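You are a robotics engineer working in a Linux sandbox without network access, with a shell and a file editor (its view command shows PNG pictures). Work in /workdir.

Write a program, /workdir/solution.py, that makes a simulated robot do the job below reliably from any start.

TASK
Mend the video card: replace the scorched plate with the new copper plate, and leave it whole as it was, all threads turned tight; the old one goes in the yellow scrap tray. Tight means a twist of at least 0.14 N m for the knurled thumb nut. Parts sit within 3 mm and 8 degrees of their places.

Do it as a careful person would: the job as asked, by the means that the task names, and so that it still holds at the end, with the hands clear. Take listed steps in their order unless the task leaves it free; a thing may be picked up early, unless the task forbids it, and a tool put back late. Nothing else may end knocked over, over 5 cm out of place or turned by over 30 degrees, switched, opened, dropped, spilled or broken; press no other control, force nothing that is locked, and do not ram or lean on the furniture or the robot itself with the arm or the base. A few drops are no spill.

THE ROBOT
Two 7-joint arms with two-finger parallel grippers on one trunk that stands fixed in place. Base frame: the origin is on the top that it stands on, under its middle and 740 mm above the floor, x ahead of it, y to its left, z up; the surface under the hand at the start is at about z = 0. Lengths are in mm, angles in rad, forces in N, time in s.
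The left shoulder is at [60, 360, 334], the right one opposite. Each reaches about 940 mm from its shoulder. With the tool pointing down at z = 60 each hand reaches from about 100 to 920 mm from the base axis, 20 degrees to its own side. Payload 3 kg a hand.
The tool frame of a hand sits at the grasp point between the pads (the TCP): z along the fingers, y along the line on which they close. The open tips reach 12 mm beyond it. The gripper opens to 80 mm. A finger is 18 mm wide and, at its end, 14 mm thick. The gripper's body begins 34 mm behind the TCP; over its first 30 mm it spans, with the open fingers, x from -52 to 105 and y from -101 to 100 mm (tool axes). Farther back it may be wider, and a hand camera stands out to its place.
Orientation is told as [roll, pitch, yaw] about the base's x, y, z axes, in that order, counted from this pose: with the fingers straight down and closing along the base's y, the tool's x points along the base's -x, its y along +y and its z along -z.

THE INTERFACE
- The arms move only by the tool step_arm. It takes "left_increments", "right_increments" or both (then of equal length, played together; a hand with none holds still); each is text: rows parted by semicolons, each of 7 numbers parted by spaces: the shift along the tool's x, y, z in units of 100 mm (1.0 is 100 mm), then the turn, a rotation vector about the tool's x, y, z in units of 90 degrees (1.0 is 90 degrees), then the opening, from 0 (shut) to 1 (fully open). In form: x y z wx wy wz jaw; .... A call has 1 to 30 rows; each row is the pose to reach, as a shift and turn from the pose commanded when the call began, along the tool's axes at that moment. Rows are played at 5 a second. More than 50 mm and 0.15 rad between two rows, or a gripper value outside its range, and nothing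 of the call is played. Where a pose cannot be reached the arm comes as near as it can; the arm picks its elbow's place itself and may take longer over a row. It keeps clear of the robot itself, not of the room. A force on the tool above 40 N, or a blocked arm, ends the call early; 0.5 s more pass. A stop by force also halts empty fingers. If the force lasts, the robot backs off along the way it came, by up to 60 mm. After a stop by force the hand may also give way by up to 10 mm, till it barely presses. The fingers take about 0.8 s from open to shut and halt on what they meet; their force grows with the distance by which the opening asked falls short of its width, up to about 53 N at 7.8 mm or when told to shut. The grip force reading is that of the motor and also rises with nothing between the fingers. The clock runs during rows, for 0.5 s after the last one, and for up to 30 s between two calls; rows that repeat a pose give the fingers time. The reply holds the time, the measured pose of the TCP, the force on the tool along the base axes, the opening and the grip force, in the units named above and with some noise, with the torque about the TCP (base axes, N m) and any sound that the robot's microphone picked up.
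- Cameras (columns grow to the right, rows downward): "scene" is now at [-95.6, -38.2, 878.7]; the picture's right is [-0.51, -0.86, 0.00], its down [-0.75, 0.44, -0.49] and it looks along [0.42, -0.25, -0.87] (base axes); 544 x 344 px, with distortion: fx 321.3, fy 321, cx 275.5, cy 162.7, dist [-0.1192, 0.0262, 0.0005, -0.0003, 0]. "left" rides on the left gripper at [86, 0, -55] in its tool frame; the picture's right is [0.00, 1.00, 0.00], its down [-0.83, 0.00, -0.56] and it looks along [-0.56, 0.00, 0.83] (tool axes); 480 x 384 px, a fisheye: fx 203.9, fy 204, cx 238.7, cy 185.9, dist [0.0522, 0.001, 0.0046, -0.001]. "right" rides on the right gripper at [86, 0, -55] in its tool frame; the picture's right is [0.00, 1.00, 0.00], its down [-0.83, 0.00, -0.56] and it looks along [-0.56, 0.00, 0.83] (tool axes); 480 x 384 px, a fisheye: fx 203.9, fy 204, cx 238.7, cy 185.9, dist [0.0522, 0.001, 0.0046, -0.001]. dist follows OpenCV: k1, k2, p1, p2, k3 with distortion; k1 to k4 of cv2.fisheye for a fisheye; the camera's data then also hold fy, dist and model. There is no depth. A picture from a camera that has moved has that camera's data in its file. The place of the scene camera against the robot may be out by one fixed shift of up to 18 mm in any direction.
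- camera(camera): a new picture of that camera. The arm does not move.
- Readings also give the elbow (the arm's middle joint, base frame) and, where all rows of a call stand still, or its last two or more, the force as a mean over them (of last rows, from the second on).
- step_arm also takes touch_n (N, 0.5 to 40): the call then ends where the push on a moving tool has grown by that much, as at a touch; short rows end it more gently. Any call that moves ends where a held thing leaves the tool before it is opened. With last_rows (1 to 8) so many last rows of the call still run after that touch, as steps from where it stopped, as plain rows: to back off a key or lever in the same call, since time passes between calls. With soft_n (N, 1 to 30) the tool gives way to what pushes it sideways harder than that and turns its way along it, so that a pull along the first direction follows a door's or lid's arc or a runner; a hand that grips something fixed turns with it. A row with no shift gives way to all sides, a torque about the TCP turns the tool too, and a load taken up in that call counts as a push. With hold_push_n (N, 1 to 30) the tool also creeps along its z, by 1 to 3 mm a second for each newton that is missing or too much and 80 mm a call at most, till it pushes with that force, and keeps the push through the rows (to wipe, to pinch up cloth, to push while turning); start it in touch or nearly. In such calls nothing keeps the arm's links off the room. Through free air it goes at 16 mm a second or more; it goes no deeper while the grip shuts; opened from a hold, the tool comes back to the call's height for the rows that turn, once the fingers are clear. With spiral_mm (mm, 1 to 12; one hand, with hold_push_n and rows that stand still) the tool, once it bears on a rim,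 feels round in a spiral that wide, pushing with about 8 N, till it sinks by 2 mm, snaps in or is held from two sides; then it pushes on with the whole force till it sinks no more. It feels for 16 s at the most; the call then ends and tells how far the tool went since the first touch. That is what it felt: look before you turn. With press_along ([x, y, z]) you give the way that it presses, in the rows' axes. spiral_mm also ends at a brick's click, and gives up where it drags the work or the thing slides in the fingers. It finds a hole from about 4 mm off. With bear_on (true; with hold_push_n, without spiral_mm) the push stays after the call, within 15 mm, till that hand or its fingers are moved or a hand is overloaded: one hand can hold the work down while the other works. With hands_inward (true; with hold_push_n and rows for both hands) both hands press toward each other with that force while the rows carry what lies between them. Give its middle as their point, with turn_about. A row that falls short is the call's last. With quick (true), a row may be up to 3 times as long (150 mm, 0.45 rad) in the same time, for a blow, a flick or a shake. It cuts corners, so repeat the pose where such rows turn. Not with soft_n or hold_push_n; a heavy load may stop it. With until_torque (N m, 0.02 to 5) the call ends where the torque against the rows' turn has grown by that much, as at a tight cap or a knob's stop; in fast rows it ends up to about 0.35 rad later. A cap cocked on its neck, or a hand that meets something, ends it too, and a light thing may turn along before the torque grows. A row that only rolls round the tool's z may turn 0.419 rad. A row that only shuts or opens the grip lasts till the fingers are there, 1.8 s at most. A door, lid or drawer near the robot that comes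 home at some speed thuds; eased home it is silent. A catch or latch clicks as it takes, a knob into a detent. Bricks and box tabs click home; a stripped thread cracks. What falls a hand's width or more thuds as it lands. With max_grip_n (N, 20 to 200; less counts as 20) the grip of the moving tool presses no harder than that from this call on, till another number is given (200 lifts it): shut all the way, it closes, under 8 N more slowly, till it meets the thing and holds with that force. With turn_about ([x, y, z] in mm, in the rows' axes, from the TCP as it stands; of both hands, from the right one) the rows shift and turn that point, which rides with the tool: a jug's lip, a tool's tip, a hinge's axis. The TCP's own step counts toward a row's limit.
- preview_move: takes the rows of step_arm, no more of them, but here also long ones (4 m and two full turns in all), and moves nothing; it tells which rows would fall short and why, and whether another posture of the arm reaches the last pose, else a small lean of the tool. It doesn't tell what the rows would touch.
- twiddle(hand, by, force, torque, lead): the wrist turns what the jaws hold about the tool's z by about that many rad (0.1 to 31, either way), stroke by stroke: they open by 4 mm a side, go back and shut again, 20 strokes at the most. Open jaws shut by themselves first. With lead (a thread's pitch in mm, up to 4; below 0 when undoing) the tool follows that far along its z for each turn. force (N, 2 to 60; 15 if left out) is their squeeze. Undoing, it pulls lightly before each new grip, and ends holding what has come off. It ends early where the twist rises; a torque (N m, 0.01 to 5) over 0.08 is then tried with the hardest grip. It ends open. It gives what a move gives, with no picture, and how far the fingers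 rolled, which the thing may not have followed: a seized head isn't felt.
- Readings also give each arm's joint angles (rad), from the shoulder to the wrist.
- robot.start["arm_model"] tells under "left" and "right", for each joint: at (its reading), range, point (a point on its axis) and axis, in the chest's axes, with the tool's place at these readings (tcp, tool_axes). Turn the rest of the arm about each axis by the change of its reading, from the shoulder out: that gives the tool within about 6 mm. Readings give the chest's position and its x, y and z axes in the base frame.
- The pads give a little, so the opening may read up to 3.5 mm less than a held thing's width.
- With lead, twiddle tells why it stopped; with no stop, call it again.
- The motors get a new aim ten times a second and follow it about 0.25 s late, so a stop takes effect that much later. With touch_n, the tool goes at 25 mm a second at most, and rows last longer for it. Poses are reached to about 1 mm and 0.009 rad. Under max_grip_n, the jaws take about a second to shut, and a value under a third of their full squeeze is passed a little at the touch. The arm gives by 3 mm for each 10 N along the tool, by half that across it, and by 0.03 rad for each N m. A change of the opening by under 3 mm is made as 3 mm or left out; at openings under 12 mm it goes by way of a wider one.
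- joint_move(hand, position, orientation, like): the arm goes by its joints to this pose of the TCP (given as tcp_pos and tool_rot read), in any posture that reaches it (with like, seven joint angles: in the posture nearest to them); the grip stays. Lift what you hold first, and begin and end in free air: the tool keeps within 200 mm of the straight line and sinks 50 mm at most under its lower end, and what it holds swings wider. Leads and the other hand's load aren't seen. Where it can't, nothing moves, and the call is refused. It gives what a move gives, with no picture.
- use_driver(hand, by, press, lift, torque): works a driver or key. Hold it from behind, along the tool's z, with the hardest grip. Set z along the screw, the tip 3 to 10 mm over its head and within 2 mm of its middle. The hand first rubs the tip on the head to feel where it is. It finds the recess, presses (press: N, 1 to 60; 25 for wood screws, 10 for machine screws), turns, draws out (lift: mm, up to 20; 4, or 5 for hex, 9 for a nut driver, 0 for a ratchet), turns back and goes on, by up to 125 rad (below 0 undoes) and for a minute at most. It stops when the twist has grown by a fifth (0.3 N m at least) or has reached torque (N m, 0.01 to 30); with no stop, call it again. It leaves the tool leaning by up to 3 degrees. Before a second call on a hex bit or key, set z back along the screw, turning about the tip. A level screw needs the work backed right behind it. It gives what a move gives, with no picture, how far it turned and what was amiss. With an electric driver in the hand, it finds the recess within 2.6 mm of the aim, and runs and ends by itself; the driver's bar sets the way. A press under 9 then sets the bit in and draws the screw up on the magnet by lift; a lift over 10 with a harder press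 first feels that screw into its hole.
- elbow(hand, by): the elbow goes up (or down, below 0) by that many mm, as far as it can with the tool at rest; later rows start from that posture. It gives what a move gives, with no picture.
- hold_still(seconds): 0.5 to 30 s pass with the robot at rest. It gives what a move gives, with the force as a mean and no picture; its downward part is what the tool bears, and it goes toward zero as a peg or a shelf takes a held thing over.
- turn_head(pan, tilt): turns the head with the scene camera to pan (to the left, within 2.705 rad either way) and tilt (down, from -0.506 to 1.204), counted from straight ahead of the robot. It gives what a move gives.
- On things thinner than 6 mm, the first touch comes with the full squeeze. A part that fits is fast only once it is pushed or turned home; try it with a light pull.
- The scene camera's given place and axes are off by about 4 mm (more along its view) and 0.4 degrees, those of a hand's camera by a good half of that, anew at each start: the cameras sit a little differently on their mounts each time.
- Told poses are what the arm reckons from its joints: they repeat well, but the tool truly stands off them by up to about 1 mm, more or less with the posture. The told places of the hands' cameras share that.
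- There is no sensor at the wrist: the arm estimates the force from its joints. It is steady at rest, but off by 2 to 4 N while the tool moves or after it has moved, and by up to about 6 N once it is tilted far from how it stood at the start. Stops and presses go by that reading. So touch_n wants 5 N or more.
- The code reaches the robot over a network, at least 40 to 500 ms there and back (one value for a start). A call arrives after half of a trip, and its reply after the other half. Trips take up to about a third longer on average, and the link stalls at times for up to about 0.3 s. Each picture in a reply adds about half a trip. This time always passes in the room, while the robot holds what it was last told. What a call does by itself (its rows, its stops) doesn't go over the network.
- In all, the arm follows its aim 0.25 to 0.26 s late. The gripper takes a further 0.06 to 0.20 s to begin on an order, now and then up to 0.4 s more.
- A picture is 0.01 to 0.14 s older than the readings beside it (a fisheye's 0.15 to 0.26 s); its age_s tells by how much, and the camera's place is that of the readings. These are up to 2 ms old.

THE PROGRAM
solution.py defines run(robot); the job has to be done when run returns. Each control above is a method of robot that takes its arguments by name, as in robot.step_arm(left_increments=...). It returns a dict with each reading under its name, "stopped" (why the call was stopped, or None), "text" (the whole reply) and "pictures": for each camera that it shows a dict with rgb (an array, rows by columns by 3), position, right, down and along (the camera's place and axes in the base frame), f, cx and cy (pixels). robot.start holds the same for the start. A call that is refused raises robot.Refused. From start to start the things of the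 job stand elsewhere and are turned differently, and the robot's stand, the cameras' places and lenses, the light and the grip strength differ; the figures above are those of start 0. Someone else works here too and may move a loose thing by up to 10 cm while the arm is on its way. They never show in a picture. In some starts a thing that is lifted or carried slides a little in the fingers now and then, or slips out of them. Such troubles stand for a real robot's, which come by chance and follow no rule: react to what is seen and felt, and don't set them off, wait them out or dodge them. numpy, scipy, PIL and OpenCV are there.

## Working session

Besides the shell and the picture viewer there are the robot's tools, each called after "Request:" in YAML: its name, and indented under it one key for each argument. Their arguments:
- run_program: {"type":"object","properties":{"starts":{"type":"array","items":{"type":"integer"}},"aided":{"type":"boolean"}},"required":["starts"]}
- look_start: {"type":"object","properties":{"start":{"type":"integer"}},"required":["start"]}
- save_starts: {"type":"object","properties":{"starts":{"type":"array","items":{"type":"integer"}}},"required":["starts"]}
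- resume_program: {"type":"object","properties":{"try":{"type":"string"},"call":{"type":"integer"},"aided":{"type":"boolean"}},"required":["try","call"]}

Start 0 reads:
clock: 0.0
left_tcp_pos: [514.1, -37.6, 290.7]
left_tool_rot: [0.0, 0.0, 0.0]
left_force: [0.0, 0.0, 0.0]
left_moment: [-0.02, 0.0, 0.01]
left_grip_width: 80.0
left_grip_force: 0.1
left_joint angles: [0.665, 0.204, 0.058, 1.913, -0.014, 1.025, 0.73]
left_elbow: [171.0, 267.1, 627.0]
right_tcp_pos: [402.8, -534.3, 350.0]
right_tool_rot: [0.0, 0.0, 0.0]
right_force: [0.0, 0.0, 0.0]
right_moment: [0.0, -0.01, 0.0]
right_grip_width: 80.0
right_grip_force: 0.1
right_joint angles: [-0.475, -0.52, 0.003, 2.539, 0.002, 1.124, -0.473]
right_elbow: [-16.2, -320.8, 649.0]
chest position: [-0.1, 0.0, 334.1]
chest axes: [[1.0, 0.0004, 0.0], [-0.0004, 1.0, 0.0], [0.0, 0.0, 1.0]]
head pan, tilt: [-0.534, 1.065]
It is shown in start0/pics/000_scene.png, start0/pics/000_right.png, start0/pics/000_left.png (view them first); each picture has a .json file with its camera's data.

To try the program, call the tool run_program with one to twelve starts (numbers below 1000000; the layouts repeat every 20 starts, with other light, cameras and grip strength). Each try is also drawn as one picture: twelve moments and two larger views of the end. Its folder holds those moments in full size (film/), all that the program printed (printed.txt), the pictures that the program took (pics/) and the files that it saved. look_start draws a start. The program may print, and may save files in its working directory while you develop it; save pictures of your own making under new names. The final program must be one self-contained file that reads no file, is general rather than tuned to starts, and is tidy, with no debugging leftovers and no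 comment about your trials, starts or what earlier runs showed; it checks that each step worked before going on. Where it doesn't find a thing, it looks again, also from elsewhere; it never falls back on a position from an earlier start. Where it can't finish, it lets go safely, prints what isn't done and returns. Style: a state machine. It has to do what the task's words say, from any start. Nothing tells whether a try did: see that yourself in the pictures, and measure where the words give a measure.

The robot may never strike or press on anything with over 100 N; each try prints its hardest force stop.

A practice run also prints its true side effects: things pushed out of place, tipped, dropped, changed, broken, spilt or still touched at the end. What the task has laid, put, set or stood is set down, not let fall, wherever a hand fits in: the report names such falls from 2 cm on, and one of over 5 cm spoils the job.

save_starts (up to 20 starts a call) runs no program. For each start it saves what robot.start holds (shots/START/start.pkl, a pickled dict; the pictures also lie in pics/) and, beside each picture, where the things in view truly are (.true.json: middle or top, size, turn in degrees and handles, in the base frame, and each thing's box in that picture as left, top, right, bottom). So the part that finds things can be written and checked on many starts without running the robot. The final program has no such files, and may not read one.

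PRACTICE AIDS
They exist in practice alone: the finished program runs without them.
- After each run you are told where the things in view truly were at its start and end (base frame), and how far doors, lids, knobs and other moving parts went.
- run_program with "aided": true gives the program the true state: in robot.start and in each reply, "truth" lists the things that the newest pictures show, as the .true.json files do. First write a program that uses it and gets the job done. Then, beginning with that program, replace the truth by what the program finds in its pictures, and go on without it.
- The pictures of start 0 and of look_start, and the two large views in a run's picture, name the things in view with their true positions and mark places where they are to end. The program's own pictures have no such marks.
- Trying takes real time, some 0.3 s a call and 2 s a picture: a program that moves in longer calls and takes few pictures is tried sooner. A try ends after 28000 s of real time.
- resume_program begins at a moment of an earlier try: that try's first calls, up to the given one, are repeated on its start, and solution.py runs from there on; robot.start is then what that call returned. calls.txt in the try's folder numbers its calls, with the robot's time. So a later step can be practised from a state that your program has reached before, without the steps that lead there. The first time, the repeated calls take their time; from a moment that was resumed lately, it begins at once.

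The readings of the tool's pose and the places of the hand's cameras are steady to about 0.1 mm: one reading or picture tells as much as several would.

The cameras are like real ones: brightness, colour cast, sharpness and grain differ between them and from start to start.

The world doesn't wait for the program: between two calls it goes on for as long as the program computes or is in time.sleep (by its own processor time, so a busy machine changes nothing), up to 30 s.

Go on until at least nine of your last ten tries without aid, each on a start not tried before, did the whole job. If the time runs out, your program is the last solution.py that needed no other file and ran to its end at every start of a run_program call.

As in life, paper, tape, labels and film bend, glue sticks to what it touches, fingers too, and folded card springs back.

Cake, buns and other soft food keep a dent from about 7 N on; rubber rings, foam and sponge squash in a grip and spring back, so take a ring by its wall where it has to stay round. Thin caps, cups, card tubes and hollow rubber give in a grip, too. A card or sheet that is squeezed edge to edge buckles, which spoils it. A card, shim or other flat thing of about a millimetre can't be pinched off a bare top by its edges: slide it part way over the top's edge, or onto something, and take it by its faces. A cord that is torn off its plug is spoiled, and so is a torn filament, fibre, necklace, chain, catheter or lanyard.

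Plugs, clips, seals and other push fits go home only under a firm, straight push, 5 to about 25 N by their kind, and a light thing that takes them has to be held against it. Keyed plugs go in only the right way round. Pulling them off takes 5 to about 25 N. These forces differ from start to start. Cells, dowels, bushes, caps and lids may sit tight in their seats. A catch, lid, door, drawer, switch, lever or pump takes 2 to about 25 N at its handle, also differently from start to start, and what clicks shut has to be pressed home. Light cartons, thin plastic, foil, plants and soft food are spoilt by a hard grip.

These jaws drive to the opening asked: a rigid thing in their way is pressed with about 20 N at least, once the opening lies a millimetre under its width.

```bash
cd /workdir; ls -laR . | head -50; cat start0/pics/*.json; nproc; free -g; python3 -c "import cv2, numpy, scipy; print(cv2.__version__, numpy.__version__, scipy.__version__)"
```

```text
.:
total 16
drwxr-xr-x  4 agent agent 4096 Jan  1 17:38 .
drwxr-xr-x 22 root  root  4096 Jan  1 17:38 ..
drwxr-xr-x  2 agent agent 4096 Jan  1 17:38 pics
drwxr-xr-x  3 agent agent 4096 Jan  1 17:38 start0

./pics:
total 8
drwxr-xr-x 2 agent agent 4096 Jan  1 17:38 .
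drwxr-xr-x 4 agent agent 4096 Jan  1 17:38 ..

./start0:
total 12
drwxr-xr-x 3 agent agent 4096 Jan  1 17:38 .
drwxr-xr-x 4 agent agent 4096 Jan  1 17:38 ..
drwxr-xr-x 2 agent agent 4096 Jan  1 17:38 pics

./start0/pics:
total 856
drwxr-xr-x 2 agent agent   4096 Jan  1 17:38 .
drwxr-xr-x 3 agent agent   4096 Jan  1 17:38 ..
-rw-r--r-- 1 agent agent    266 Jan  1  1970 000_left.json
-rw-r--r-- 1 agent agent 289661 Jan  1  1970 000_left.png
-rw-r--r-- 1 agent agent    267 Jan  1  1970 000_right.json
-rw-r--r-- 1 agent agent 265905 Jan  1  1970 000_right.png
-rw-r--r-- 1 agent agent    274 Jan  1  1970 000_scene.json
-rw-r--r-- 1 agent agent 295841 Jan  1  1970 000_scene.png
{"position": [428.3, -38.1, 344.6], "right": [-0.0013, 1.0, 0.0005], "down": [0.8278, 0.0007, 0.5611], "along": [0.5611, 0.0012, -0.8278], "f": 203.9, "cx": 238.7, "cy": 185.9, "fy": 204.0, "dist": [0.0522, 0.001, 0.0046, -0.001], "model": "fisheye", "age_s": 0.198}{"position": [318.1, -535.3, 404.5], "right": [-0.0016, 1.0, 0.0007], "down": [0.8279, 0.0009, 0.5608], "along": [0.5608, 0.0014, -0.8279], "f": 203.9, "cx": 238.7, "cy": 185.9, "fy": 204.0, "dist": [0.0522, 0.001, 0.0046, -0.001], "model": "fisheye", "age_s": 0.209}{"position": [-95.6, -38.2, 878.7], "right": [-0.5089, -0.8608, 0.0], "down": [-0.7527, 0.4449, -0.4853], "along": [0.4178, -0.247, -0.8743], "f": 321.3, "cx": 275.5, "cy": 162.7, "fy": 321.0, "dist": [-0.1192, 0.0262, 0.0005, -0.0003, 0], "model": "radial", "age_s": 0.047}2
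               total        used        free      shared  buff/cache   available
Mem:               3           0           3           0           0           3
Swap:              0           0           0
4.12.0 2.3.5 1.16.1
```

View /workdir/start0/pics/000_scene.png

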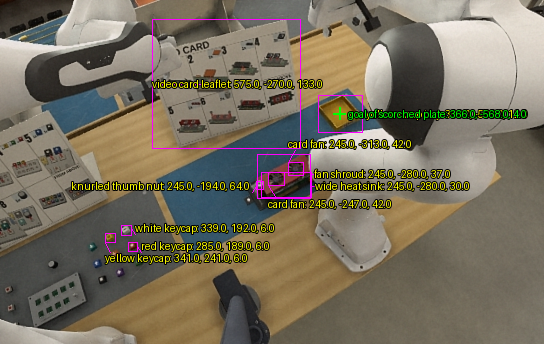

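View /workdir/start0/pics/000_left.png

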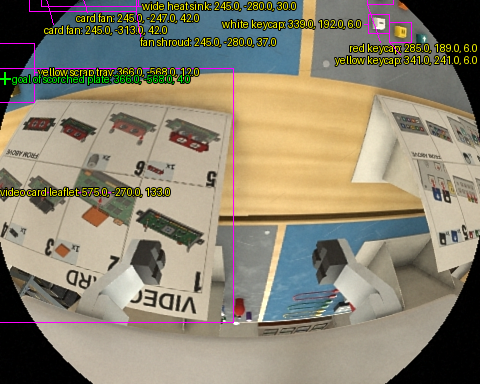

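View /workdir/start0/pics/000_right.png

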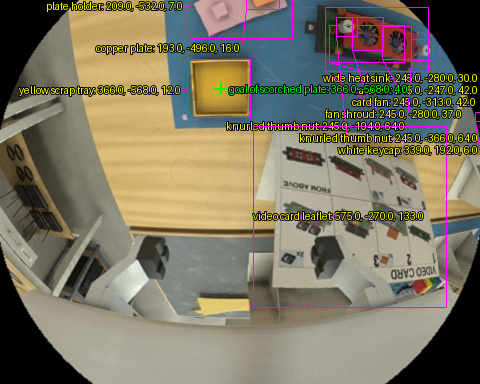

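Request:
save_starts:
  starts: [0,1,2,3,4,5,6,7,8,9,10,11,12,13,14,15,16,17,18,19]

```text
shots/0: start.pkl, pics/000_scene.true.json, pics/000_right.true.json, pics/000_left.true.json
shots/1: start.pkl, pics/000_scene.true.json, pics/000_right.true.json, pics/000_left.true.json
shots/2: start.pkl, pics/000_scene.true.json, pics/000_right.true.json, pics/000_left.true.json
shots/3: start.pkl, pics/000_scene.true.json, pics/000_right.true.json, pics/000_left.true.json
shots/4: start.pkl, pics/000_scene.true.json, pics/000_right.true.json, pics/000_left.true.json
shots/5: start.pkl, pics/000_scene.true.json, pics/000_right.true.json, pics/000_left.true.json
shots/6: start.pkl, pics/000_scene.true.json, pics/000_right.true.json, pics/000_left.true.json
shots/7: start.pkl, pics/000_scene.true.json, pics/000_right.true.json, pics/000_left.true.json
shots/8: start.pkl, pics/000_scene.true.json, pics/000_right.true.json, pics/000_left.true.json
shots/9: start.pkl, pics/000_scene.true.json, pics/000_right.true.json, pics/000_left.true.json
shots/10: start.pkl, pics/000_scene.true.json, pics/000_right.true.json, pics/000_left.true.json
shots/11: start.pkl, pics/000_scene.true.json, pics/000_right.true.json, pics/000_left.true.json
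shots/12: start.pkl, pics/000_scene.true.json, pics/000_right.true.json, pics/000_left.true.json
shots/13: start.pkl, pics/000_scene.true.json, pics/000_right.true.json, pics/000_left.true.json
shots/14: start.pkl, pics/000_scene.true.json, pics/000_right.true.json, pics/000_left.true.json
shots/15: start.pkl, pics/000_scene.true.json, pics/000_right.true.json, pics/000_left.true.json
shots/16: start.pkl, pics/000_scene.true.json, pics/000_right.true.json, pics/000_left.true.json
shots/17: start.pkl, pics/000_scene.true.json, pics/000_right.true.json, pics/000_left.true.json
shots/18: start.pkl, pics/000_scene.true.json, pics/000_right.true.json, pics/000_left.true.json
shots/19: start.pkl, pics/000_scene.true.json, pics/000_right.true.json, pics/000_left.true.json
```

```bash
cd /workdir; ls -R shots/0; for c in scene right left; do echo $c; cat shots/0/pics/000_$c.true.json; echo; done; python3 -c "
import pickle
s=pickle.load(open('shots/0/start.pkl','rb'))
for k,v in s.items():
    if k=='pictures':
        for c,p in v.items(): print(c,{a:(b.shape if a=='rgb' else b) for a,b in p.items()})
    else: print(k,repr(v))
"
```

```text
shots/0:
pics
start.pkl

shots/0/pics:
000_left.json
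000_left.png
000_left.true.json
000_right.json
000_right.png
000_right.true.json
000_scene.json
000_scene.png
000_scene.true.json
scene
{"time_s": 0.0, "things": [{"name": "copper plate", "centre": [193.0, -496.0, 16.0], "size": [40.0, 40.0, 6.0], "yaw": -67.0, "tilt": 0, "foot_top_z": [13.0, 19.0]}, {"name": "wide heat sink", "centre": [245.0, -280.0, 30.0], "size": [188.0, 58.0, 20.0], "yaw": -90.0, "tilt": 0, "foot_top_z": [20.0, 40.0], "box": [261, 172, 311, 197]}, {"name": "card fan", "centre": [245.0, -247.0, 42.0], "size": [52.0, 52.0, 12.0], "yaw": -90.0, "tilt": 0, "foot_top_z": [36.0, 48.0], "box": [268, 172, 284, 185]}, {"name": "card fan", "centre": [245.0, -313.0, 42.0], "size": [52.0, 52.0, 12.0], "yaw": -90.0, "tilt": 0, "foot_top_z": [36.0, 48.0], "box": [288, 162, 303, 175]}, {"name": "fan shroud", "centre": [245.0, -280.0, 37.0], "size": [188.0, 58.0, 29.0], "yaw": -90.0, "tilt": 0, "foot_top_z": [23.0, 52.0], "box": [257, 154, 310, 198]}, {"name": "knurled thumb nut", "centre": [245.0, -194.0, 64.0], "size": [20.0, 20.0, 24.0], "yaw": -90.0, "tilt": 0, "foot_top_z": [52.0, 76.0], "box": [256, 181, 263, 189]}, {"name": "knurled thumb nut", "centre": [245.0, -366.0, 64.0], "size": [20.0, 20.0, 24.0], "yaw": -90.0, "tilt": 0, "foot_top_z": [52.0, 76.0]}, {"name": "yellow scrap tray", "top": [366.0, -568.0, 4.0], "size": [98.0, 98.0], "yaw": 90.0}, {"name": "video card leaflet", "centre": [575.0, -270.0, 133.0], "size": [420.0, 193.0, 265.0], "yaw": -100.0, "tilt": 0, "foot_top_z": [0.0, 265.0], "box": [152, 19, 300, 148]}, {"name": "yellow scrap tray", "centre": [366.0, -568.0, 12.0], "size": [104.0, 104.0, 24.0], "yaw": -90.0, "tilt": 0, "foot_top_z": [0.0, 24.0], "box": [318, 95, 362, 132]}, {"name": "plate holder", "centre": [209.0, -532.0, 7.0], "size":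 [150.0, 70.0, 13.0], "yaw": -67.0, "tilt": 0, "foot_top_z": [0.0, 13.0]}, {"name": "white keycap", "centre": [339.0, 192.0, 6.0], "size": [18.0, 18.0, 12.0], "yaw": -83.0, "tilt": 0, "foot_top_z": [0.0, 13.0], "box": [121, 225, 131, 235]}, {"name": "red keycap", "centre": [285.0, 189.0, 6.0], "size": [18.0, 18.0, 12.0], "yaw": -94.0, "tilt": 0, "foot_top_z": [0.0, 13.0], "box": [128, 242, 137, 251]}, {"name": "yellow keycap", "centre": [341.0, 241.0, 6.0], "size": [18.0, 18.0, 12.0], "yaw": -84.0, "tilt": 0, "foot_top_z": [0.0, 13.0], "box": [105, 233, 115, 242]}]}
right
{"time_s": 0.0, "things": [{"name": "copper plate", "centre": [193.0, -496.0, 16.0], "size": [40.0, 40.0, 6.0], "yaw": -67.0, "tilt": 0, "foot_top_z": [13.0, 19.0], "box": [246, -22, 279, 9]}, {"name": "wide heat sink", "centre": [245.0, -280.0, 30.0], "size": [188.0, 58.0, 20.0], "yaw": -90.0, "tilt": 0, "foot_top_z": [20.0, 40.0], "box": [329, 25, 404, 62]}, {"name": "card fan", "centre": [245.0, -247.0, 42.0], "size": [52.0, 52.0, 12.0], "yaw": -90.0, "tilt": 0, "foot_top_z": [36.0, 48.0], "box": [382, 26, 411, 59]}, {"name": "card fan", "centre": [245.0, -313.0, 42.0], "size": [52.0, 52.0, 12.0], "yaw": -90.0, "tilt": 0, "foot_top_z": [36.0, 48.0], "box": [352, 17, 383, 50]}, {"name": "fan shroud", "centre": [245.0, -280.0, 37.0], "size": [188.0, 58.0, 29.0], "yaw": -90.0, "tilt": 0, "foot_top_z": [23.0, 52.0], "box": [325, 7, 428, 71]}, {"name": "knurled thumb nut", "centre": [245.0, -194.0, 64.0], "size": [20.0, 20.0, 24.0], "yaw": -90.0, "tilt": 0, "foot_top_z": [52.0, 76.0], "box": [411, 39, 433, 60]}, {"name": "knurled thumb nut", "centre": [245.0, -366.0, 64.0], "size": [20.0, 20.0, 24.0], "yaw": -90.0, "tilt": 0, "foot_top_z": [52.0, 76.0], "box": [336, 17, 357, 36]}, {"name": "yellow scrap tray",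 "top": [366.0, -568.0, 4.0], "size": [98.0, 98.0], "yaw": 90.0}, {"name": "video card leaflet", "centre": [575.0, -270.0, 133.0], "size": [420.0, 193.0, 265.0], "yaw": -100.0, "tilt": 0, "foot_top_z": [0.0, 265.0], "box": [253, 126, 446, 307]}, {"name": "yellow scrap tray", "centre": [366.0, -568.0, 12.0], "size": [104.0, 104.0, 24.0], "yaw": -90.0, "tilt": 0, "foot_top_z": [0.0, 24.0], "box": [187, 59, 250, 117]}, {"name": "plate holder", "centre": [209.0, -532.0, 7.0], "size": [150.0, 70.0, 13.0], "yaw": -67.0, "tilt": 0, "foot_top_z": [0.0, 13.0], "box": [189, -27, 292, 38]}, {"name": "white keycap", "centre": [339.0, 192.0, 6.0], "size": [18.0, 18.0, 12.0], "yaw": -83.0, "tilt": 0, "foot_top_z": [0.0, 13.0], "box": [475, 112, 482, 121]}, {"name": "red keycap", "centre": [285.0, 189.0, 6.0], "size": [18.0, 18.0, 12.0], "yaw": -94.0, "tilt": 0, "foot_top_z": [0.0, 13.0]}, {"name": "yellow keycap", "centre": [341.0, 241.0, 6.0], "size": [18.0, 18.0, 12.0], "yaw": -84.0, "tilt": 0, "foot_top_z": [0.0, 13.0]}]}
left
{"time_s": 0.0, "things": [{"name": "copper plate", "centre": [193.0, -496.0, 16.0], "size": [40.0, 40.0, 6.0], "yaw": -67.0, "tilt": 0, "foot_top_z": [13.0, 19.0]}, {"name": "wide heat sink", "centre": [245.0, -280.0, 30.0], "size": [188.0, 58.0, 20.0], "yaw": -90.0, "tilt": 0, "foot_top_z": [20.0, 40.0], "box": [41, -50, 138, 6]}, {"name": "card fan", "centre": [245.0, -247.0, 42.0], "size": [52.0, 52.0, 12.0], "yaw": -90.0, "tilt": 0, "foot_top_z": [36.0, 48.0], "box": [76, -38, 98, -25]}, {"name": "card fan", "centre": [245.0, -313.0, 42.0], "size": [52.0, 52.0, 12.0], "yaw": -90.0, "tilt": 0, "foot_top_z": [36.0, 48.0], "box": [44, -23, 62, -9]}, {"name": "fan shroud", "centre": [245.0, -280.0, 37.0], "size": [188.0, 58.0, 29.0], "yaw": -90.0, "tilt": 0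, "foot_top_z": [23.0, 52.0], "box": [29, -50, 136, 11]}, {"name": "knurled thumb nut", "centre": [245.0, -194.0, 64.0], "size": [20.0, 20.0, 24.0], "yaw": -90.0, "tilt": 0, "foot_top_z": [52.0, 76.0]}, {"name": "knurled thumb nut", "centre": [245.0, -366.0, 64.0], "size": [20.0, 20.0, 24.0], "yaw": -90.0, "tilt": 0, "foot_top_z": [52.0, 76.0]}, {"name": "yellow scrap tray", "top": [366.0, -568.0, 4.0], "size": [98.0, 98.0], "yaw": 90.0}, {"name": "video card leaflet", "centre": [575.0, -270.0, 133.0], "size": [420.0, 193.0, 265.0], "yaw": -100.0, "tilt": 0, "foot_top_z": [0.0, 265.0], "box": [-4, 68, 233, 322]}, {"name": "yellow scrap tray", "centre": [366.0, -568.0, 12.0], "size": [104.0, 104.0, 24.0], "yaw": -90.0, "tilt": 0, "foot_top_z": [0.0, 24.0], "box": [-1, 43, 34, 102]}, {"name": "plate holder", "centre": [209.0, -532.0, 7.0], "size": [150.0, 70.0, 13.0], "yaw": -67.0, "tilt": 0, "foot_top_z": [0.0, 13.0]}, {"name": "white keycap", "centre": [339.0, 192.0, 6.0], "size": [18.0, 18.0, 12.0], "yaw": -83.0, "tilt": 0, "foot_top_z": [0.0, 13.0], "box": [368, 14, 389, 33]}, {"name": "red keycap", "centre": [285.0, 189.0, 6.0], "size": [18.0, 18.0, 12.0], "yaw": -94.0, "tilt": 0, "foot_top_z": [0.0, 13.0], "box": [367, -18, 393, 4]}, {"name": "yellow keycap", "centre": [341.0, 241.0, 6.0], "size": [18.0, 18.0, 12.0], "yaw": -84.0, "tilt": 0, "foot_top_z": [0.0, 13.0], "box": [389, 22, 411, 42]}]}
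stopped None
text 'clock: 0.0\nleft_tcp_pos: [514.1, -37.6, 290.7]\nleft_tool_rot: [0.0, 0.0, 0.0]\nleft_force: [0.0, 0.0, 0.0]\nleft_moment: [-0.02, 0.0, 0.01]\nleft_grip_width: 80.0\nleft_grip_force: 0.1\nleft_joint angles: [0.665, 0.204, 0.058, 1.913, -0.014, 1.025, 0.73]\nleft_elbow: [171.0, 267.1, 627.0]\nright_tcp_pos: [402.8, -534.3, 350.0]\nright_tool_rot: [0.0, 0.0, 0.0]\nright_force: [0.0, 0.0, 0.0]\nright_moment: [0.0, -0.01, 0.0]\nright_grip_width: 80.0\nright_grip_force: 0.1\nright_joint angles: [-0.475, -0.52, 0.003, 2.539, 0.002, 1.124, -0.473]\nright_elbow: [-16.2, -320.8, 649.0]\nchest position: [-0.1, 0.0, 334.1]\nchest axes: [[1.0, 0.0004, 0.0], [-0.0004, 1.0, 0.0], [0.0, 0.0, 1.0]]\nhead pan, tilt: [-0.534, 1.065]'
clock 0.0
left_tcp_pos [514.1, -37.6, 290.7]
left_tool_rot [0.0, 0.0, 0.0]
left_force [0.0, 0.0, 0.0]
left_moment [-0.02, 0.0, 0.01]
left_grip_width 80.0
left_grip_force 0.1
left_joint angles [0.665, 0.204, 0.058, 1.913, -0.014, 1.025, 0.73]
left_elbow [171.0, 267.1, 627.0]
right_tcp_pos [402.8, -534.3, 350.0]
right_tool_rot [0.0, 0.0, 0.0]
right_force [0.0, 0.0, 0.0]
right_moment [0.0, -0.01, 0.0]
right_grip_width 80.0
right_grip_force 0.1
right_joint angles [-0.475, -0.52, 0.003, 2.539, 0.002, 1.124, -0.473]
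right_elbow [-16.2, -320.8, 649.0]
chest position [-0.1, 0.0, 334.1]
chest axes [[1.0, 0.0004, 0.0], [-0.0004, 1.0, 0.0], [0.0, 0.0, 1.0]]
head pan, tilt [-0.534, 1.065]
scene {'position': array([-95.6, -38.2, 878.7]), 'right': array([-0.5089, -0.8608,  0.    ]), 'down': array([-0.7527,  0.4449, -0.4853]), 'along': array([ 0.4178, -0.247 , -0.8743]), 'f': 321.3, 'cx': 275.5, 'cy': 162.7, 'fy': 321.0, 'dist': array([-0.1192,  0.0262,  0.0005, -0.0003,  0.    ]), 'model': 'radial', 'age_s': 0.047, 'rgb': (344, 544, 3)}
right {'position': array([ 318.1, -535.3,  404.5]), 'right': array([-1.6e-03,  1.0e+00,  7.0e-04]), 'down': array([0.8279, 0.0009, 0.5608]), 'along': array([ 0.5608,  0.0014, -0.8279]), 'f': 203.9, 'cx': 238.7, 'cy': 185.9, 'fy': 204.0, 'dist': array([ 0.0522,  0.001 ,  0.0046, -0.001 ]), 'model': 'fisheye', 'age_s': 0.209, 'rgb': (384, 480, 3)}
left {'position': array([428.3, -38.1, 344.6]), 'right': array([-1.3e-03,  1.0e+00,  5.0e-04]), 'down': array([8.278e-01, 7.000e-04, 5.611e-01]), 'along': array([ 0.5611,  0.0012, -0.8278]), 'f': 203.9, 'cx': 238.7, 'cy': 185.9, 'fy': 204.0, 'dist': array([ 0.0522,  0.001 ,  0.0046, -0.001 ]), 'model': 'fisheye', 'age_s': 0.198, 'rgb': (384, 480, 3)}
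arm_model {'left': {'at': [0.66567, 0.2042, 0.05707, 1.91306, -0.01326, 1.02521, 0.72885], 'range': [[-2.86234, 2.86234], [-1.72788, 1.72788], [-2.86234, 2.86234], [0.10472, 3.03687], [-2.86234, 2.86234], [-0.57596, 3.12414], [-3.64774, 2.07694]], 'point': [[60.0, 360.0, 0.0], [60.0, 360.0, 0.0], [110.4, 320.4, 309.5], [170.9, 266.9, 292.8], [448.5, 20.7, 163.8], [448.5, 20.7, 163.8], [514.1, -37.8, 56.8]], 'axis': [[0.0, 0.0, -1.0], [0.6176, 0.7865, 0.0], [-0.1595, 0.1252, -0.9792], [0.6605, 0.7507, -0.0116], [-0.6376, 0.569, 0.5194], [0.6657, 0.7462, -0.0002], [0.0006, -0.0002, 1.0]], 'slides': [False, False, False, False, False, False, False], 'tcp': [514.0, -37.8, -43.2], 'tool_axes': [[-1.0, -0.0005, 0.0006], [-0.0005, 1.0, 0.0002], [-0.0006, 0.0002, -1.0]]}, 'right': {'at': [-0.4749, -0.51941, 0.00349, 2.53876, 0.00175, 1.12312, -0.47298], 'range': [[-2.86234, 2.86234], [-1.72788, 1.72788], [-2.86234, 2.86234], [0.10472, 3.03687], [-2.86234, 2.86234], [-0.57596, 3.12414], [-3.64774, 2.07694]], 'point': [[60.0, -360.0, 0.0], [60.0, -360.0, 0.0], [-79.5, -288.3, 274.4], [-15.7, -320.8, 315.3], [324.3, -494.4, 223.1], [324.3, -494.4, 223.1], [402.6, -534.5, 116.1]], 'axis': [[0.0, 0.0, 1.0], [0.4572, 0.8894, 0.0], [-0.4415, 0.227, 0.8681], [0.4545, 0.8908, -0.0017], [0.8023, -0.4102, -0.4336], [0.4552, 0.8904, -0.0002], [-0.0008, 0.0002, -1.0]], 'slides': [False, False, False, False, False, False, False], 'tcp': [402.5, -534.4, 16.1], 'tool_axes': [[-1.0, -0.0004, 0.0008], [-0.0004, 1.0, 0.0002], [-0.0008, 0.0002, -1.0]]}}
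```

```bash
cd /workdir; python3 -c "
import pickle,json
for i in range(20):
    s=pickle.load(open(f'shots/{i}/start.pkl','rb'))
    print('---',i,s['left_tcp_pos'],s['right_tcp_pos'],s['left_tool_rot'],s['right_tool_rot'],s['head pan, tilt'],s['chest position'])
    seen=set()
    for c in ['scene','left','right']:
        t=json.load(open(f'shots/{i}/pics/000_{c}.true.json'))
        for th in t['things']:
            k=(th['name'],str(th.get('centre')))
            if k in seen or 'centre' not in th: continue
            seen.add(k)
            if th['name'] in ('card fan',) or 'keycap' in th['name']: continue
            print('   ',th['name'],th['centre'],th['size'],th['yaw'],th['foot_top_z'])
"
```

```text
--- 0 [514.1, -37.6, 290.7] [402.8, -534.3, 350.0] [0.0, 0.0, 0.0] [0.0, 0.0, 0.0] [-0.534, 1.065] [-0.1, 0.0, 334.1]
    copper plate [193.0, -496.0, 16.0] [40.0, 40.0, 6.0] -67.0 [13.0, 19.0]
    wide heat sink [245.0, -280.0, 30.0] [188.0, 58.0, 20.0] -90.0 [20.0, 40.0]
    fan shroud [245.0, -280.0, 37.0] [188.0, 58.0, 29.0] -90.0 [23.0, 52.0]
    knurled thumb nut [245.0, -194.0, 64.0] [20.0, 20.0, 24.0] -90.0 [52.0, 76.0]
    knurled thumb nut [245.0, -366.0, 64.0] [20.0, 20.0, 24.0] -90.0 [52.0, 76.0]
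    video card leaflet [575.0, -270.0, 133.0] [420.0, 193.0, 265.0] -100.0 [0.0, 265.0]
    yellow scrap tray [366.0, -568.0, 12.0] [104.0, 104.0, 24.0] -90.0 [0.0, 24.0]
    plate holder [209.0, -532.0, 7.0] [150.0, 70.0, 13.0] -67.0 [0.0, 13.0]
--- 1 [549.5, -43.8, 282.6] [465.5, -522.3, 268.8] [0.0, 0.0, 0.0] [0.0, 0.0, 0.002] [-1.131, 0.932] [0.0, -0.0, 333.9]
    copper plate [211.0, -490.0, 16.0] [40.0, 40.0, 6.0] -105.0 [13.0, 19.0]
    wide heat sink [245.0, -280.0, 30.0] [188.0, 58.0, 20.0] -90.0 [20.0, 40.0]
    fan shroud [245.0, -280.0, 37.0] [188.0, 58.0, 29.0] -90.0 [23.0, 52.0]
    knurled thumb nut [245.0, -194.0, 64.0] [20.0, 20.0, 24.0] -90.0 [52.0, 76.0]
    knurled thumb nut [245.0, -366.0, 64.0] [20.0, 20.0, 24.0] -90.0 [52.0, 76.0]
    video card leaflet [540.0, -227.0, 133.0] [420.0, 193.0, 265.0] -98.0 [0.0, 265.0]
    yellow scrap tray [366.0, -568.0, 12.0] [104.0, 104.0, 24.0] -90.0 [0.0, 24.0]
    plate holder [201.0, -527.0, 7.0] [150.0, 70.0, 13.0] -105.0 [0.0, 13.0]
--- 2 [555.6, -34.6, 341.5] [370.3, -528.8, 289.4] [0.0, 0.0, 0.0] [0.002, 0.0, 0.002] [-0.696, 0.96] [0.0, 0.0, 334.0]
    copper plate [218.0, -487.0, 16.0] [40.0, 40.0, 6.0] -87.0 [13.0, 19.0]
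    wide heat sink [245.0, -280.0, 30.0] [188.0, 58.0, 20.0] -90.0 [20.0, 40.0]
    fan shroud [245.0, -280.0, 37.0] [188.0, 58.0, 29.0] -90.0 [23.0, 52.0]
    knurled thumb nut [245.0, -194.0, 64.0] [20.0, 20.0, 24.0] -90.0 [52.0, 76.0]
    knurled thumb nut [245.0, -366.0, 64.0] [20.0, 20.0, 24.0] -90.0 [52.0, 76.0]
    yellow scrap tray [366.0, -568.0, 12.0] [104.0, 104.0, 24.0] -90.0 [0.0, 24.0]
    video card leaflet [576.0, -216.0, 133.0] [420.0, 193.0, 265.0] -107.0 [0.0, 265.0]
    plate holder [219.0, -526.0, 7.0] [150.0, 70.0, 13.0] -87.0 [0.0, 13.0]
--- 3 [602.9, -103.4, 300.1] [381.4, -525.5, 293.3] [0.0, 0.0, 0.0] [0.0, -0.002, -0.002] [-0.949, 0.904] [0.1, 0.2, 334.1]
    copper plate [219.0, -485.0, 16.0] [40.0, 40.0, 6.0] -101.0 [13.0, 19.0]
    wide heat sink [245.0, -280.0, 30.0] [188.0, 58.0, 20.0] -90.0 [20.0, 40.0]
    fan shroud [245.0, -280.0, 37.0] [188.0, 58.0, 29.0] -90.0 [23.0, 52.0]
    knurled thumb nut [245.0, -194.0, 64.0] [20.0, 20.0, 24.0] -90.0 [52.0, 76.0]
    knurled thumb nut [245.0, -366.0, 64.0] [20.0, 20.0, 24.0] -90.0 [52.0, 76.0]
    yellow scrap tray [366.0, -568.0, 12.0] [104.0, 104.0, 24.0] -90.0 [0.0, 24.0]
    video card leaflet [553.0, -391.0, 133.0] [420.0, 193.0, 265.0] -95.0 [0.0, 265.0]
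    plate holder [211.0, -523.0, 7.0] [150.0, 70.0, 13.0] -101.0 [0.0, 13.0]
--- 4 [375.8, 461.7, 321.8] [556.8, 59.6, 307.8] [0.0, 0.0, 0.0] [0.0, 0.0, 0.0] [0.094, 1.22] [-0.1, 0.1, 334.1]
    copper plate [104.0, 174.0, 16.0] [40.0, 40.0, 6.0] -163.0 [13.0, 19.0]
    wide heat sink [258.0, 194.0, 30.0] [188.0, 58.0, 20.0] -135.0 [20.0, 40.0]
    fan shroud [258.0, 194.0, 37.0] [188.0, 58.0, 29.0] -135.0 [23.0, 52.0]
    knurled thumb nut [319.0, 255.0, 64.0] [20.0, 20.0, 24.0] -135.0 [52.0, 76.0]
    knurled thumb nut [197.0, 134.0, 64.0] [20.0, 20.0, 24.0] -135.0 [52.0, 76.0]
    video card leaflet [454.0, 43.0, 133.0] [420.0, 193.0, 265.0] -154.0 [0.0, 265.0]
--- 5 [620.3, 266.1, 359.3] [547.0, -287.7, 279.2] [0.0, 0.0, 0.0] [0.0, 0.0, 0.0] [-0.047, 1.173] [0.1, 0.1, 334.0]
    copper plate [92.0, -108.0, 16.0] [40.0, 40.0, 6.0] -87.0 [13.0, 19.0]
    wide heat sink [195.0, 70.0, 30.0] [188.0, 58.0, 20.0] -90.0 [20.0, 40.0]
    fan shroud [195.0, 70.0, 37.0] [188.0, 58.0, 29.0] -90.0 [23.0, 52.0]
    knurled thumb nut [195.0, 156.0, 64.0] [20.0, 20.0, 24.0] -90.0 [52.0, 76.0]
    knurled thumb nut [195.0, -16.0, 64.0] [20.0, 20.0, 24.0] -90.0 [52.0, 76.0]
    video card leaflet [548.0, 99.0, 133.0] [420.0, 193.0, 265.0] -81.0 [0.0, 265.0]
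    yellow scrap tray [316.0, -218.0, 12.0] [104.0, 104.0, 24.0] -90.0 [0.0, 24.0]
--- 6 [450.2, 498.9, 308.8] [645.4, 8.9, 323.6] [0.0, 0.0, 0.0] [0.0, 0.0, 0.0] [-0.016, 1.178] [0.1, -0.1, 334.1]
    copper plate [77.0, 213.0, 16.0] [40.0, 40.0, 6.0] -127.0 [13.0, 19.0]
    wide heat sink [258.0, 194.0, 30.0] [188.0, 58.0, 20.0] -135.0 [20.0, 40.0]
    fan shroud [258.0, 194.0, 37.0] [188.0, 58.0, 29.0] -135.0 [23.0, 52.0]
    knurled thumb nut [319.0, 255.0, 64.0] [20.0, 20.0, 24.0] -135.0 [52.0, 76.0]
    knurled thumb nut [197.0, 134.0, 64.0] [20.0, 20.0, 24.0] -135.0 [52.0, 76.0]
    video card leaflet [465.0, 48.0, 133.0] [420.0, 193.0, 265.0] -136.0 [0.0, 265.0]
--- 7 [613.0, 190.5, 363.7] [504.6, -183.5, 335.4] [0.0, 0.0, 0.0] [0.0, 0.0, 0.0] [0.096, 1.213] [-0.1, -0.1, 334.2]
    copper plate [172.0, -136.0, 16.0] [40.0, 40.0, 6.0] -95.0 [13.0, 19.0]
    wide heat sink [195.0, 70.0, 30.0] [188.0, 58.0, 20.0] -90.0 [20.0, 40.0]
    fan shroud [195.0, 70.0, 37.0] [188.0, 58.0, 29.0] -90.0 [23.0, 52.0]
    knurled thumb nut [195.0, 156.0, 64.0] [20.0, 20.0, 24.0] -90.0 [52.0, 76.0]
    knurled thumb nut [195.0, -16.0, 64.0] [20.0, 20.0, 24.0] -90.0 [52.0, 76.0]
    video card leaflet [541.0, 123.0, 133.0] [420.0, 193.0, 265.0] -77.0 [0.0, 265.0]
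    yellow scrap tray [316.0, -218.0, 12.0] [104.0, 104.0, 24.0] -90.0 [0.0, 24.0]
    screen care kit leaflet [901.0, 60.0, 133.0] [420.0, 193.0, 265.0] 90.0 [0.0, 265.0]
--- 8 [615.1, 189.1, 298.0] [579.8, -288.5, 313.8] [0.0, 0.0, 0.0] [0.0, 0.0, 0.0] [0.023, 1.187] [0.1, 0.0, 334.0]
    copper plate [191.0, -140.0, 16.0] [40.0, 40.0, 6.0] -86.0 [13.0, 19.0]
    wide heat sink [195.0, 70.0, 30.0] [188.0, 58.0, 20.0] -90.0 [20.0, 40.0]
    fan shroud [195.0, 70.0, 37.0] [188.0, 58.0, 29.0] -90.0 [23.0, 52.0]
    knurled thumb nut [195.0, 156.0, 64.0] [20.0, 20.0, 24.0] -90.0 [52.0, 76.0]
    knurled thumb nut [195.0, -16.0, 64.0] [20.0, 20.0, 24.0] -90.0 [52.0, 76.0]
    video card leaflet [538.0, 162.0, 133.0] [420.0, 193.0, 265.0] -86.0 [0.0, 265.0]
    screen care kit leaflet [901.0, 60.0, 133.0] [420.0, 193.0, 265.0] 90.0 [0.0, 265.0]
    yellow scrap tray [316.0, -218.0, 12.0] [104.0, 104.0, 24.0] -90.0 [0.0, 24.0]
--- 9 [402.1, 534.6, 373.1] [557.7, 48.3, 325.8] [0.0, 0.0, -0.002] [0.0, 0.0, 0.0] [-0.106, 1.251] [0.1, -0.1, 334.0]
    copper plate [96.0, 203.0, 16.0] [40.0, 40.0, 6.0] -118.0 [13.0, 19.0]
    wide heat sink [258.0, 194.0, 30.0] [188.0, 58.0, 20.0] -135.0 [20.0, 40.0]
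    fan shroud [258.0, 194.0, 37.0] [188.0, 58.0, 29.0] -135.0 [23.0, 52.0]
    knurled thumb nut [319.0, 255.0, 64.0] [20.0, 20.0, 24.0] -135.0 [52.0, 76.0]
    knurled thumb nut [197.0, 134.0, 64.0] [20.0, 20.0, 24.0] -135.0 [52.0, 76.0]
    video card leaflet [493.0, 64.0, 133.0] [420.0, 193.0, 265.0] -127.0 [0.0, 265.0]
--- 10 [541.8, -10.0, 334.7] [305.7, -470.0, 354.7] [0.0, 0.0, 0.0] [-0.002, 0.002, 0.002] [-0.852, 0.977] [0.0, 0.0, 334.0]
    copper plate [218.0, -531.0, 16.0] [40.0, 40.0, 6.0] -88.0 [13.0, 19.0]
    wide heat sink [245.0, -280.0, 30.0] [188.0, 58.0, 20.0] -90.0 [20.0, 40.0]
    fan shroud [245.0, -280.0, 37.0] [188.0, 58.0, 29.0] -90.0 [23.0, 52.0]
    knurled thumb nut [245.0, -194.0, 64.0] [20.0, 20.0, 24.0] -90.0 [52.0, 76.0]
    knurled thumb nut [245.0, -366.0, 64.0] [20.0, 20.0, 24.0] -90.0 [52.0, 76.0]
    video card leaflet [564.0, -231.0, 133.0] [420.0, 193.0, 265.0] -87.0 [0.0, 265.0]
    yellow scrap tray [366.0, -568.0, 12.0] [104.0, 104.0, 24.0] -90.0 [0.0, 24.0]
    plate holder [220.0, -570.0, 7.0] [150.0, 70.0, 13.0] -88.0 [0.0, 13.0]
--- 11 [552.7, -57.3, 330.8] [383.3, -444.9, 339.5] [-0.002, 0.0, 0.0] [0.002, 0.0, 0.0] [-0.674, 0.965] [0.3, 0.0, 334.1]
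    copper plate [142.0, -541.0, 16.0] [40.0, 40.0, 6.0] -72.0 [13.0, 19.0]
    wide heat sink [245.0, -380.0, 30.0] [188.0, 58.0, 20.0] -90.0 [20.0, 40.0]
    fan shroud [245.0, -380.0, 37.0] [188.0, 58.0, 29.0] -90.0 [23.0, 52.0]
    knurled thumb nut [245.0, -294.0, 64.0] [20.0, 20.0, 24.0] -90.0 [52.0, 76.0]
    knurled thumb nut [245.0, -466.0, 64.0] [20.0, 20.0, 24.0] -90.0 [52.0, 76.0]
    video card leaflet [530.0, -334.0, 133.0] [420.0, 193.0, 265.0] -79.0 [0.0, 265.0]
    yellow scrap tray [366.0, -668.0, 12.0] [104.0, 104.0, 24.0] -90.0 [0.0, 24.0]
    plate holder [154.0, -578.0, 7.0] [150.0, 70.0, 13.0] -72.0 [0.0, 13.0]
--- 12 [566.8, 251.8, 367.8] [490.0, -242.3, 309.2] [0.0, 0.0, 0.0] [0.0, 0.002, -0.001] [-0.106, 1.164] [0.1, -0.1, 333.8]
    copper plate [171.0, -115.0, 16.0] [40.0, 40.0, 6.0] -104.0 [13.0, 19.0]
    wide heat sink [195.0, 70.0, 30.0] [188.0, 58.0, 20.0] -90.0 [20.0, 40.0]
    fan shroud [195.0, 70.0, 37.0] [188.0, 58.0, 29.0] -90.0 [23.0, 52.0]
    knurled thumb nut [195.0, 156.0, 64.0] [20.0, 20.0, 24.0] -90.0 [52.0, 76.0]
    knurled thumb nut [195.0, -16.0, 64.0] [20.0, 20.0, 24.0] -90.0 [52.0, 76.0]
    video card leaflet [544.0, 78.0, 133.0] [420.0, 193.0, 265.0] -81.0 [0.0, 265.0]
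    yellow scrap tray [316.0, -218.0, 12.0] [104.0, 104.0, 24.0] -90.0 [0.0, 24.0]
--- 13 [546.7, -37.1, 330.0] [405.3, -445.7, 373.0] [0.0, 0.0, 0.002] [0.0, 0.0, 0.0] [-0.686, 1.019] [0.1, 0.1, 334.1]
    copper plate [145.0, -585.0, 16.0] [40.0, 40.0, 6.0] -118.0 [13.0, 19.0]
    wide heat sink [245.0, -380.0, 30.0] [188.0, 58.0, 20.0] -90.0 [20.0, 40.0]
    fan shroud [245.0, -380.0, 37.0] [188.0, 58.0, 29.0] -90.0 [23.0, 52.0]
    knurled thumb nut [245.0, -294.0, 64.0] [20.0, 20.0, 24.0] -90.0 [52.0, 76.0]
    knurled thumb nut [245.0, -466.0, 64.0] [20.0, 20.0, 24.0] -90.0 [52.0, 76.0]
    video card leaflet [442.0, -350.0, 133.0] [420.0, 193.0, 265.0] -76.0 [0.0, 265.0]
    yellow scrap tray [366.0, -668.0, 12.0] [104.0, 104.0, 24.0] -90.0 [0.0, 24.0]
    keypad leaflet [559.0, 320.0, 133.0] [420.0, 193.0, 265.0] -90.0 [0.0, 265.0]
--- 14 [558.3, -42.0, 364.4] [68.7, -780.3, 290.0] [0.0, 0.0, 0.002] [-0.002, 0.0, -0.002] [-1.312, 0.96] [-0.2, 0.1, 334.1]
    copper plate [145.0, -593.0, 16.0] [40.0, 40.0, 6.0] -66.0 [13.0, 19.0]
    wide heat sink [245.0, -380.0, 30.0] [188.0, 58.0, 20.0] -90.0 [20.0, 40.0]
    fan shroud [245.0, -380.0, 37.0] [188.0, 58.0, 29.0] -90.0 [23.0, 52.0]
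    knurled thumb nut [245.0, -294.0, 64.0] [20.0, 20.0, 24.0] -90.0 [52.0, 76.0]
    knurled thumb nut [245.0, -466.0, 64.0] [20.0, 20.0, 24.0] -90.0 [52.0, 76.0]
    plate holder [161.0, -629.0, 7.0] [150.0, 70.0, 13.0] -66.0 [0.0, 13.0]
    video card leaflet [528.0, -292.0, 133.0] [420.0, 193.0, 265.0] -73.0 [0.0, 265.0]
    yellow scrap tray [366.0, -668.0, 12.0] [104.0, 104.0, 24.0] -90.0 [0.0, 24.0]
--- 15 [523.4, -55.6, 357.0] [331.2, -504.4, 366.2] [0.0, 0.0, 0.0] [0.0, 0.002, 0.002] [0.129, 1.232] [0.0, 0.1, 334.1]
    copper plate [219.0, -79.0, 16.0] [40.0, 40.0, 6.0] 60.0 [13.0, 19.0]
    wide heat sink [25.0, -124.0, 30.0] [188.0, 58.0, 20.0] 45.0 [20.0, 40.0]
    fan shroud [25.0, -124.0, 37.0] [188.0, 58.0, 29.0] 45.0 [23.0, 52.0]
    knurled thumb nut [-36.0, -185.0, 64.0] [20.0, 20.0, 24.0] 45.0 [52.0, 76.0]
    knurled thumb nut [86.0, -63.0, 64.0] [20.0, 20.0, 24.0] 45.0 [52.0, 76.0]
--- 16 [617.8, 50.3, 280.3] [434.5, -353.1, 362.0] [0.0, 0.0, 0.0] [0.002, 0.0, 0.0] [0.206, 1.112] [-0.2, 0.1, 334.1]
    copper plate [278.0, 55.0, 16.0] [40.0, 40.0, 6.0] 20.0 [13.0, 19.0]
    wide heat sink [95.0, -124.0, 30.0] [188.0, 58.0, 20.0] 45.0 [20.0, 40.0]
    fan shroud [95.0, -124.0, 37.0] [188.0, 58.0, 29.0] 45.0 [23.0, 52.0]
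    knurled thumb nut [35.0, -185.0, 64.0] [20.0, 20.0, 24.0] 45.0 [52.0, 76.0]
    knurled thumb nut [156.0, -63.0, 64.0] [20.0, 20.0, 24.0] 45.0 [52.0, 76.0]
    plate holder [314.0, 68.0, 7.0] [150.0, 70.0, 13.0] 20.0 [0.0, 13.0]
--- 17 [601.4, -5.7, 266.8] [324.4, -467.0, 321.4] [0.0, 0.002, 0.0] [0.0, 0.0, -0.002] [-1.114, 1.063] [0.1, 0.0, 333.9]
    copper plate [117.0, -570.0, 16.0] [40.0, 40.0, 6.0] -70.0 [13.0, 19.0]
    wide heat sink [245.0, -380.0, 30.0] [188.0, 58.0, 20.0] -90.0 [20.0, 40.0]
    fan shroud [245.0, -380.0, 37.0] [188.0, 58.0, 29.0] -90.0 [23.0, 52.0]
    knurled thumb nut [245.0, -294.0, 64.0] [20.0, 20.0, 24.0] -90.0 [52.0, 76.0]
    knurled thumb nut [245.0, -466.0, 64.0] [20.0, 20.0, 24.0] -90.0 [52.0, 76.0]
    video card leaflet [476.0, -349.0, 133.0] [420.0, 193.0, 265.0] -101.0 [0.0, 265.0]
    yellow scrap tray [366.0, -668.0, 12.0] [104.0, 104.0, 24.0] -90.0 [0.0, 24.0]
    keypad leaflet [559.0, 320.0, 133.0] [420.0, 193.0, 265.0] -90.0 [0.0, 265.0]
    plate holder [130.0, -607.0, 7.0] [150.0, 70.0, 13.0] -70.0 [0.0, 13.0]
--- 18 [553.9, -82.8, 333.4] [452.5, -507.5, 373.2] [0.0, 0.0, 0.002] [0.002, 0.0, 0.002] [-0.607, 1.019] [-0.0, -0.0, 334.0]
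    copper plate [179.0, -531.0, 16.0] [40.0, 40.0, 6.0] -99.0 [13.0, 19.0]
    wide heat sink [245.0, -330.0, 30.0] [188.0, 58.0, 20.0] -90.0 [20.0, 40.0]
    fan shroud [245.0, -330.0, 37.0] [188.0, 58.0, 29.0] -90.0 [23.0, 52.0]
    knurled thumb nut [245.0, -244.0, 64.0] [20.0, 20.0, 24.0] -90.0 [52.0, 76.0]
    knurled thumb nut [245.0, -416.0, 64.0] [20.0, 20.0, 24.0] -90.0 [52.0, 76.0]
    video card leaflet [457.0, -316.0, 133.0] [420.0, 193.0, 265.0] -77.0 [0.0, 265.0]
    yellow scrap tray [366.0, -618.0, 12.0] [104.0, 104.0, 24.0] -90.0 [0.0, 24.0]
--- 19 [633.6, -51.4, 269.6] [461.0, -507.4, 317.4] [0.0, 0.0, 0.0] [0.0, 0.0, 0.002] [-0.25, 1.1] [-0.0, 0.0, 333.9]
    copper plate [113.0, -136.0, 16.0] [40.0, 40.0, 6.0] -91.0 [13.0, 19.0]
    wide heat sink [195.0, -30.0, 30.0] [188.0, 58.0, 20.0] -90.0 [20.0, 40.0]
    fan shroud [195.0, -30.0, 37.0] [188.0, 58.0, 29.0] -90.0 [23.0, 52.0]
    knurled thumb nut [195.0, 56.0, 64.0] [20.0, 20.0, 24.0] -90.0 [52.0, 76.0]
    knurled thumb nut [195.0, -116.0, 64.0] [20.0, 20.0, 24.0] -90.0 [52.0, 76.0]
    video card leaflet [551.0, -3.0, 133.0] [420.0, 193.0, 265.0] -96.0 [0.0, 265.0]
    screen care kit leaflet [901.0, -40.0, 133.0] [420.0, 193.0, 265.0] 90.0 [0.0, 265.0]
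    yellow scrap tray [316.0, -318.0, 12.0] [104.0, 104.0, 24.0] -90.0 [0.0, 24.0]
```

```bash
cd /workdir; mkdir -p tmp; python3 -c "
import cv2,numpy as np
ims=[cv2.imread(f'shots/{i}/pics/000_scene.png') for i in range(20)]
for k in range(2):
    a=ims[k*9:k*9+9]
    cv2.imwrite(f'tmp/sc{k}.png',np.vstack([np.hstack(a[r*3:r*3+3]) for r in range(3)]))
"
```

```text
(no output)
```

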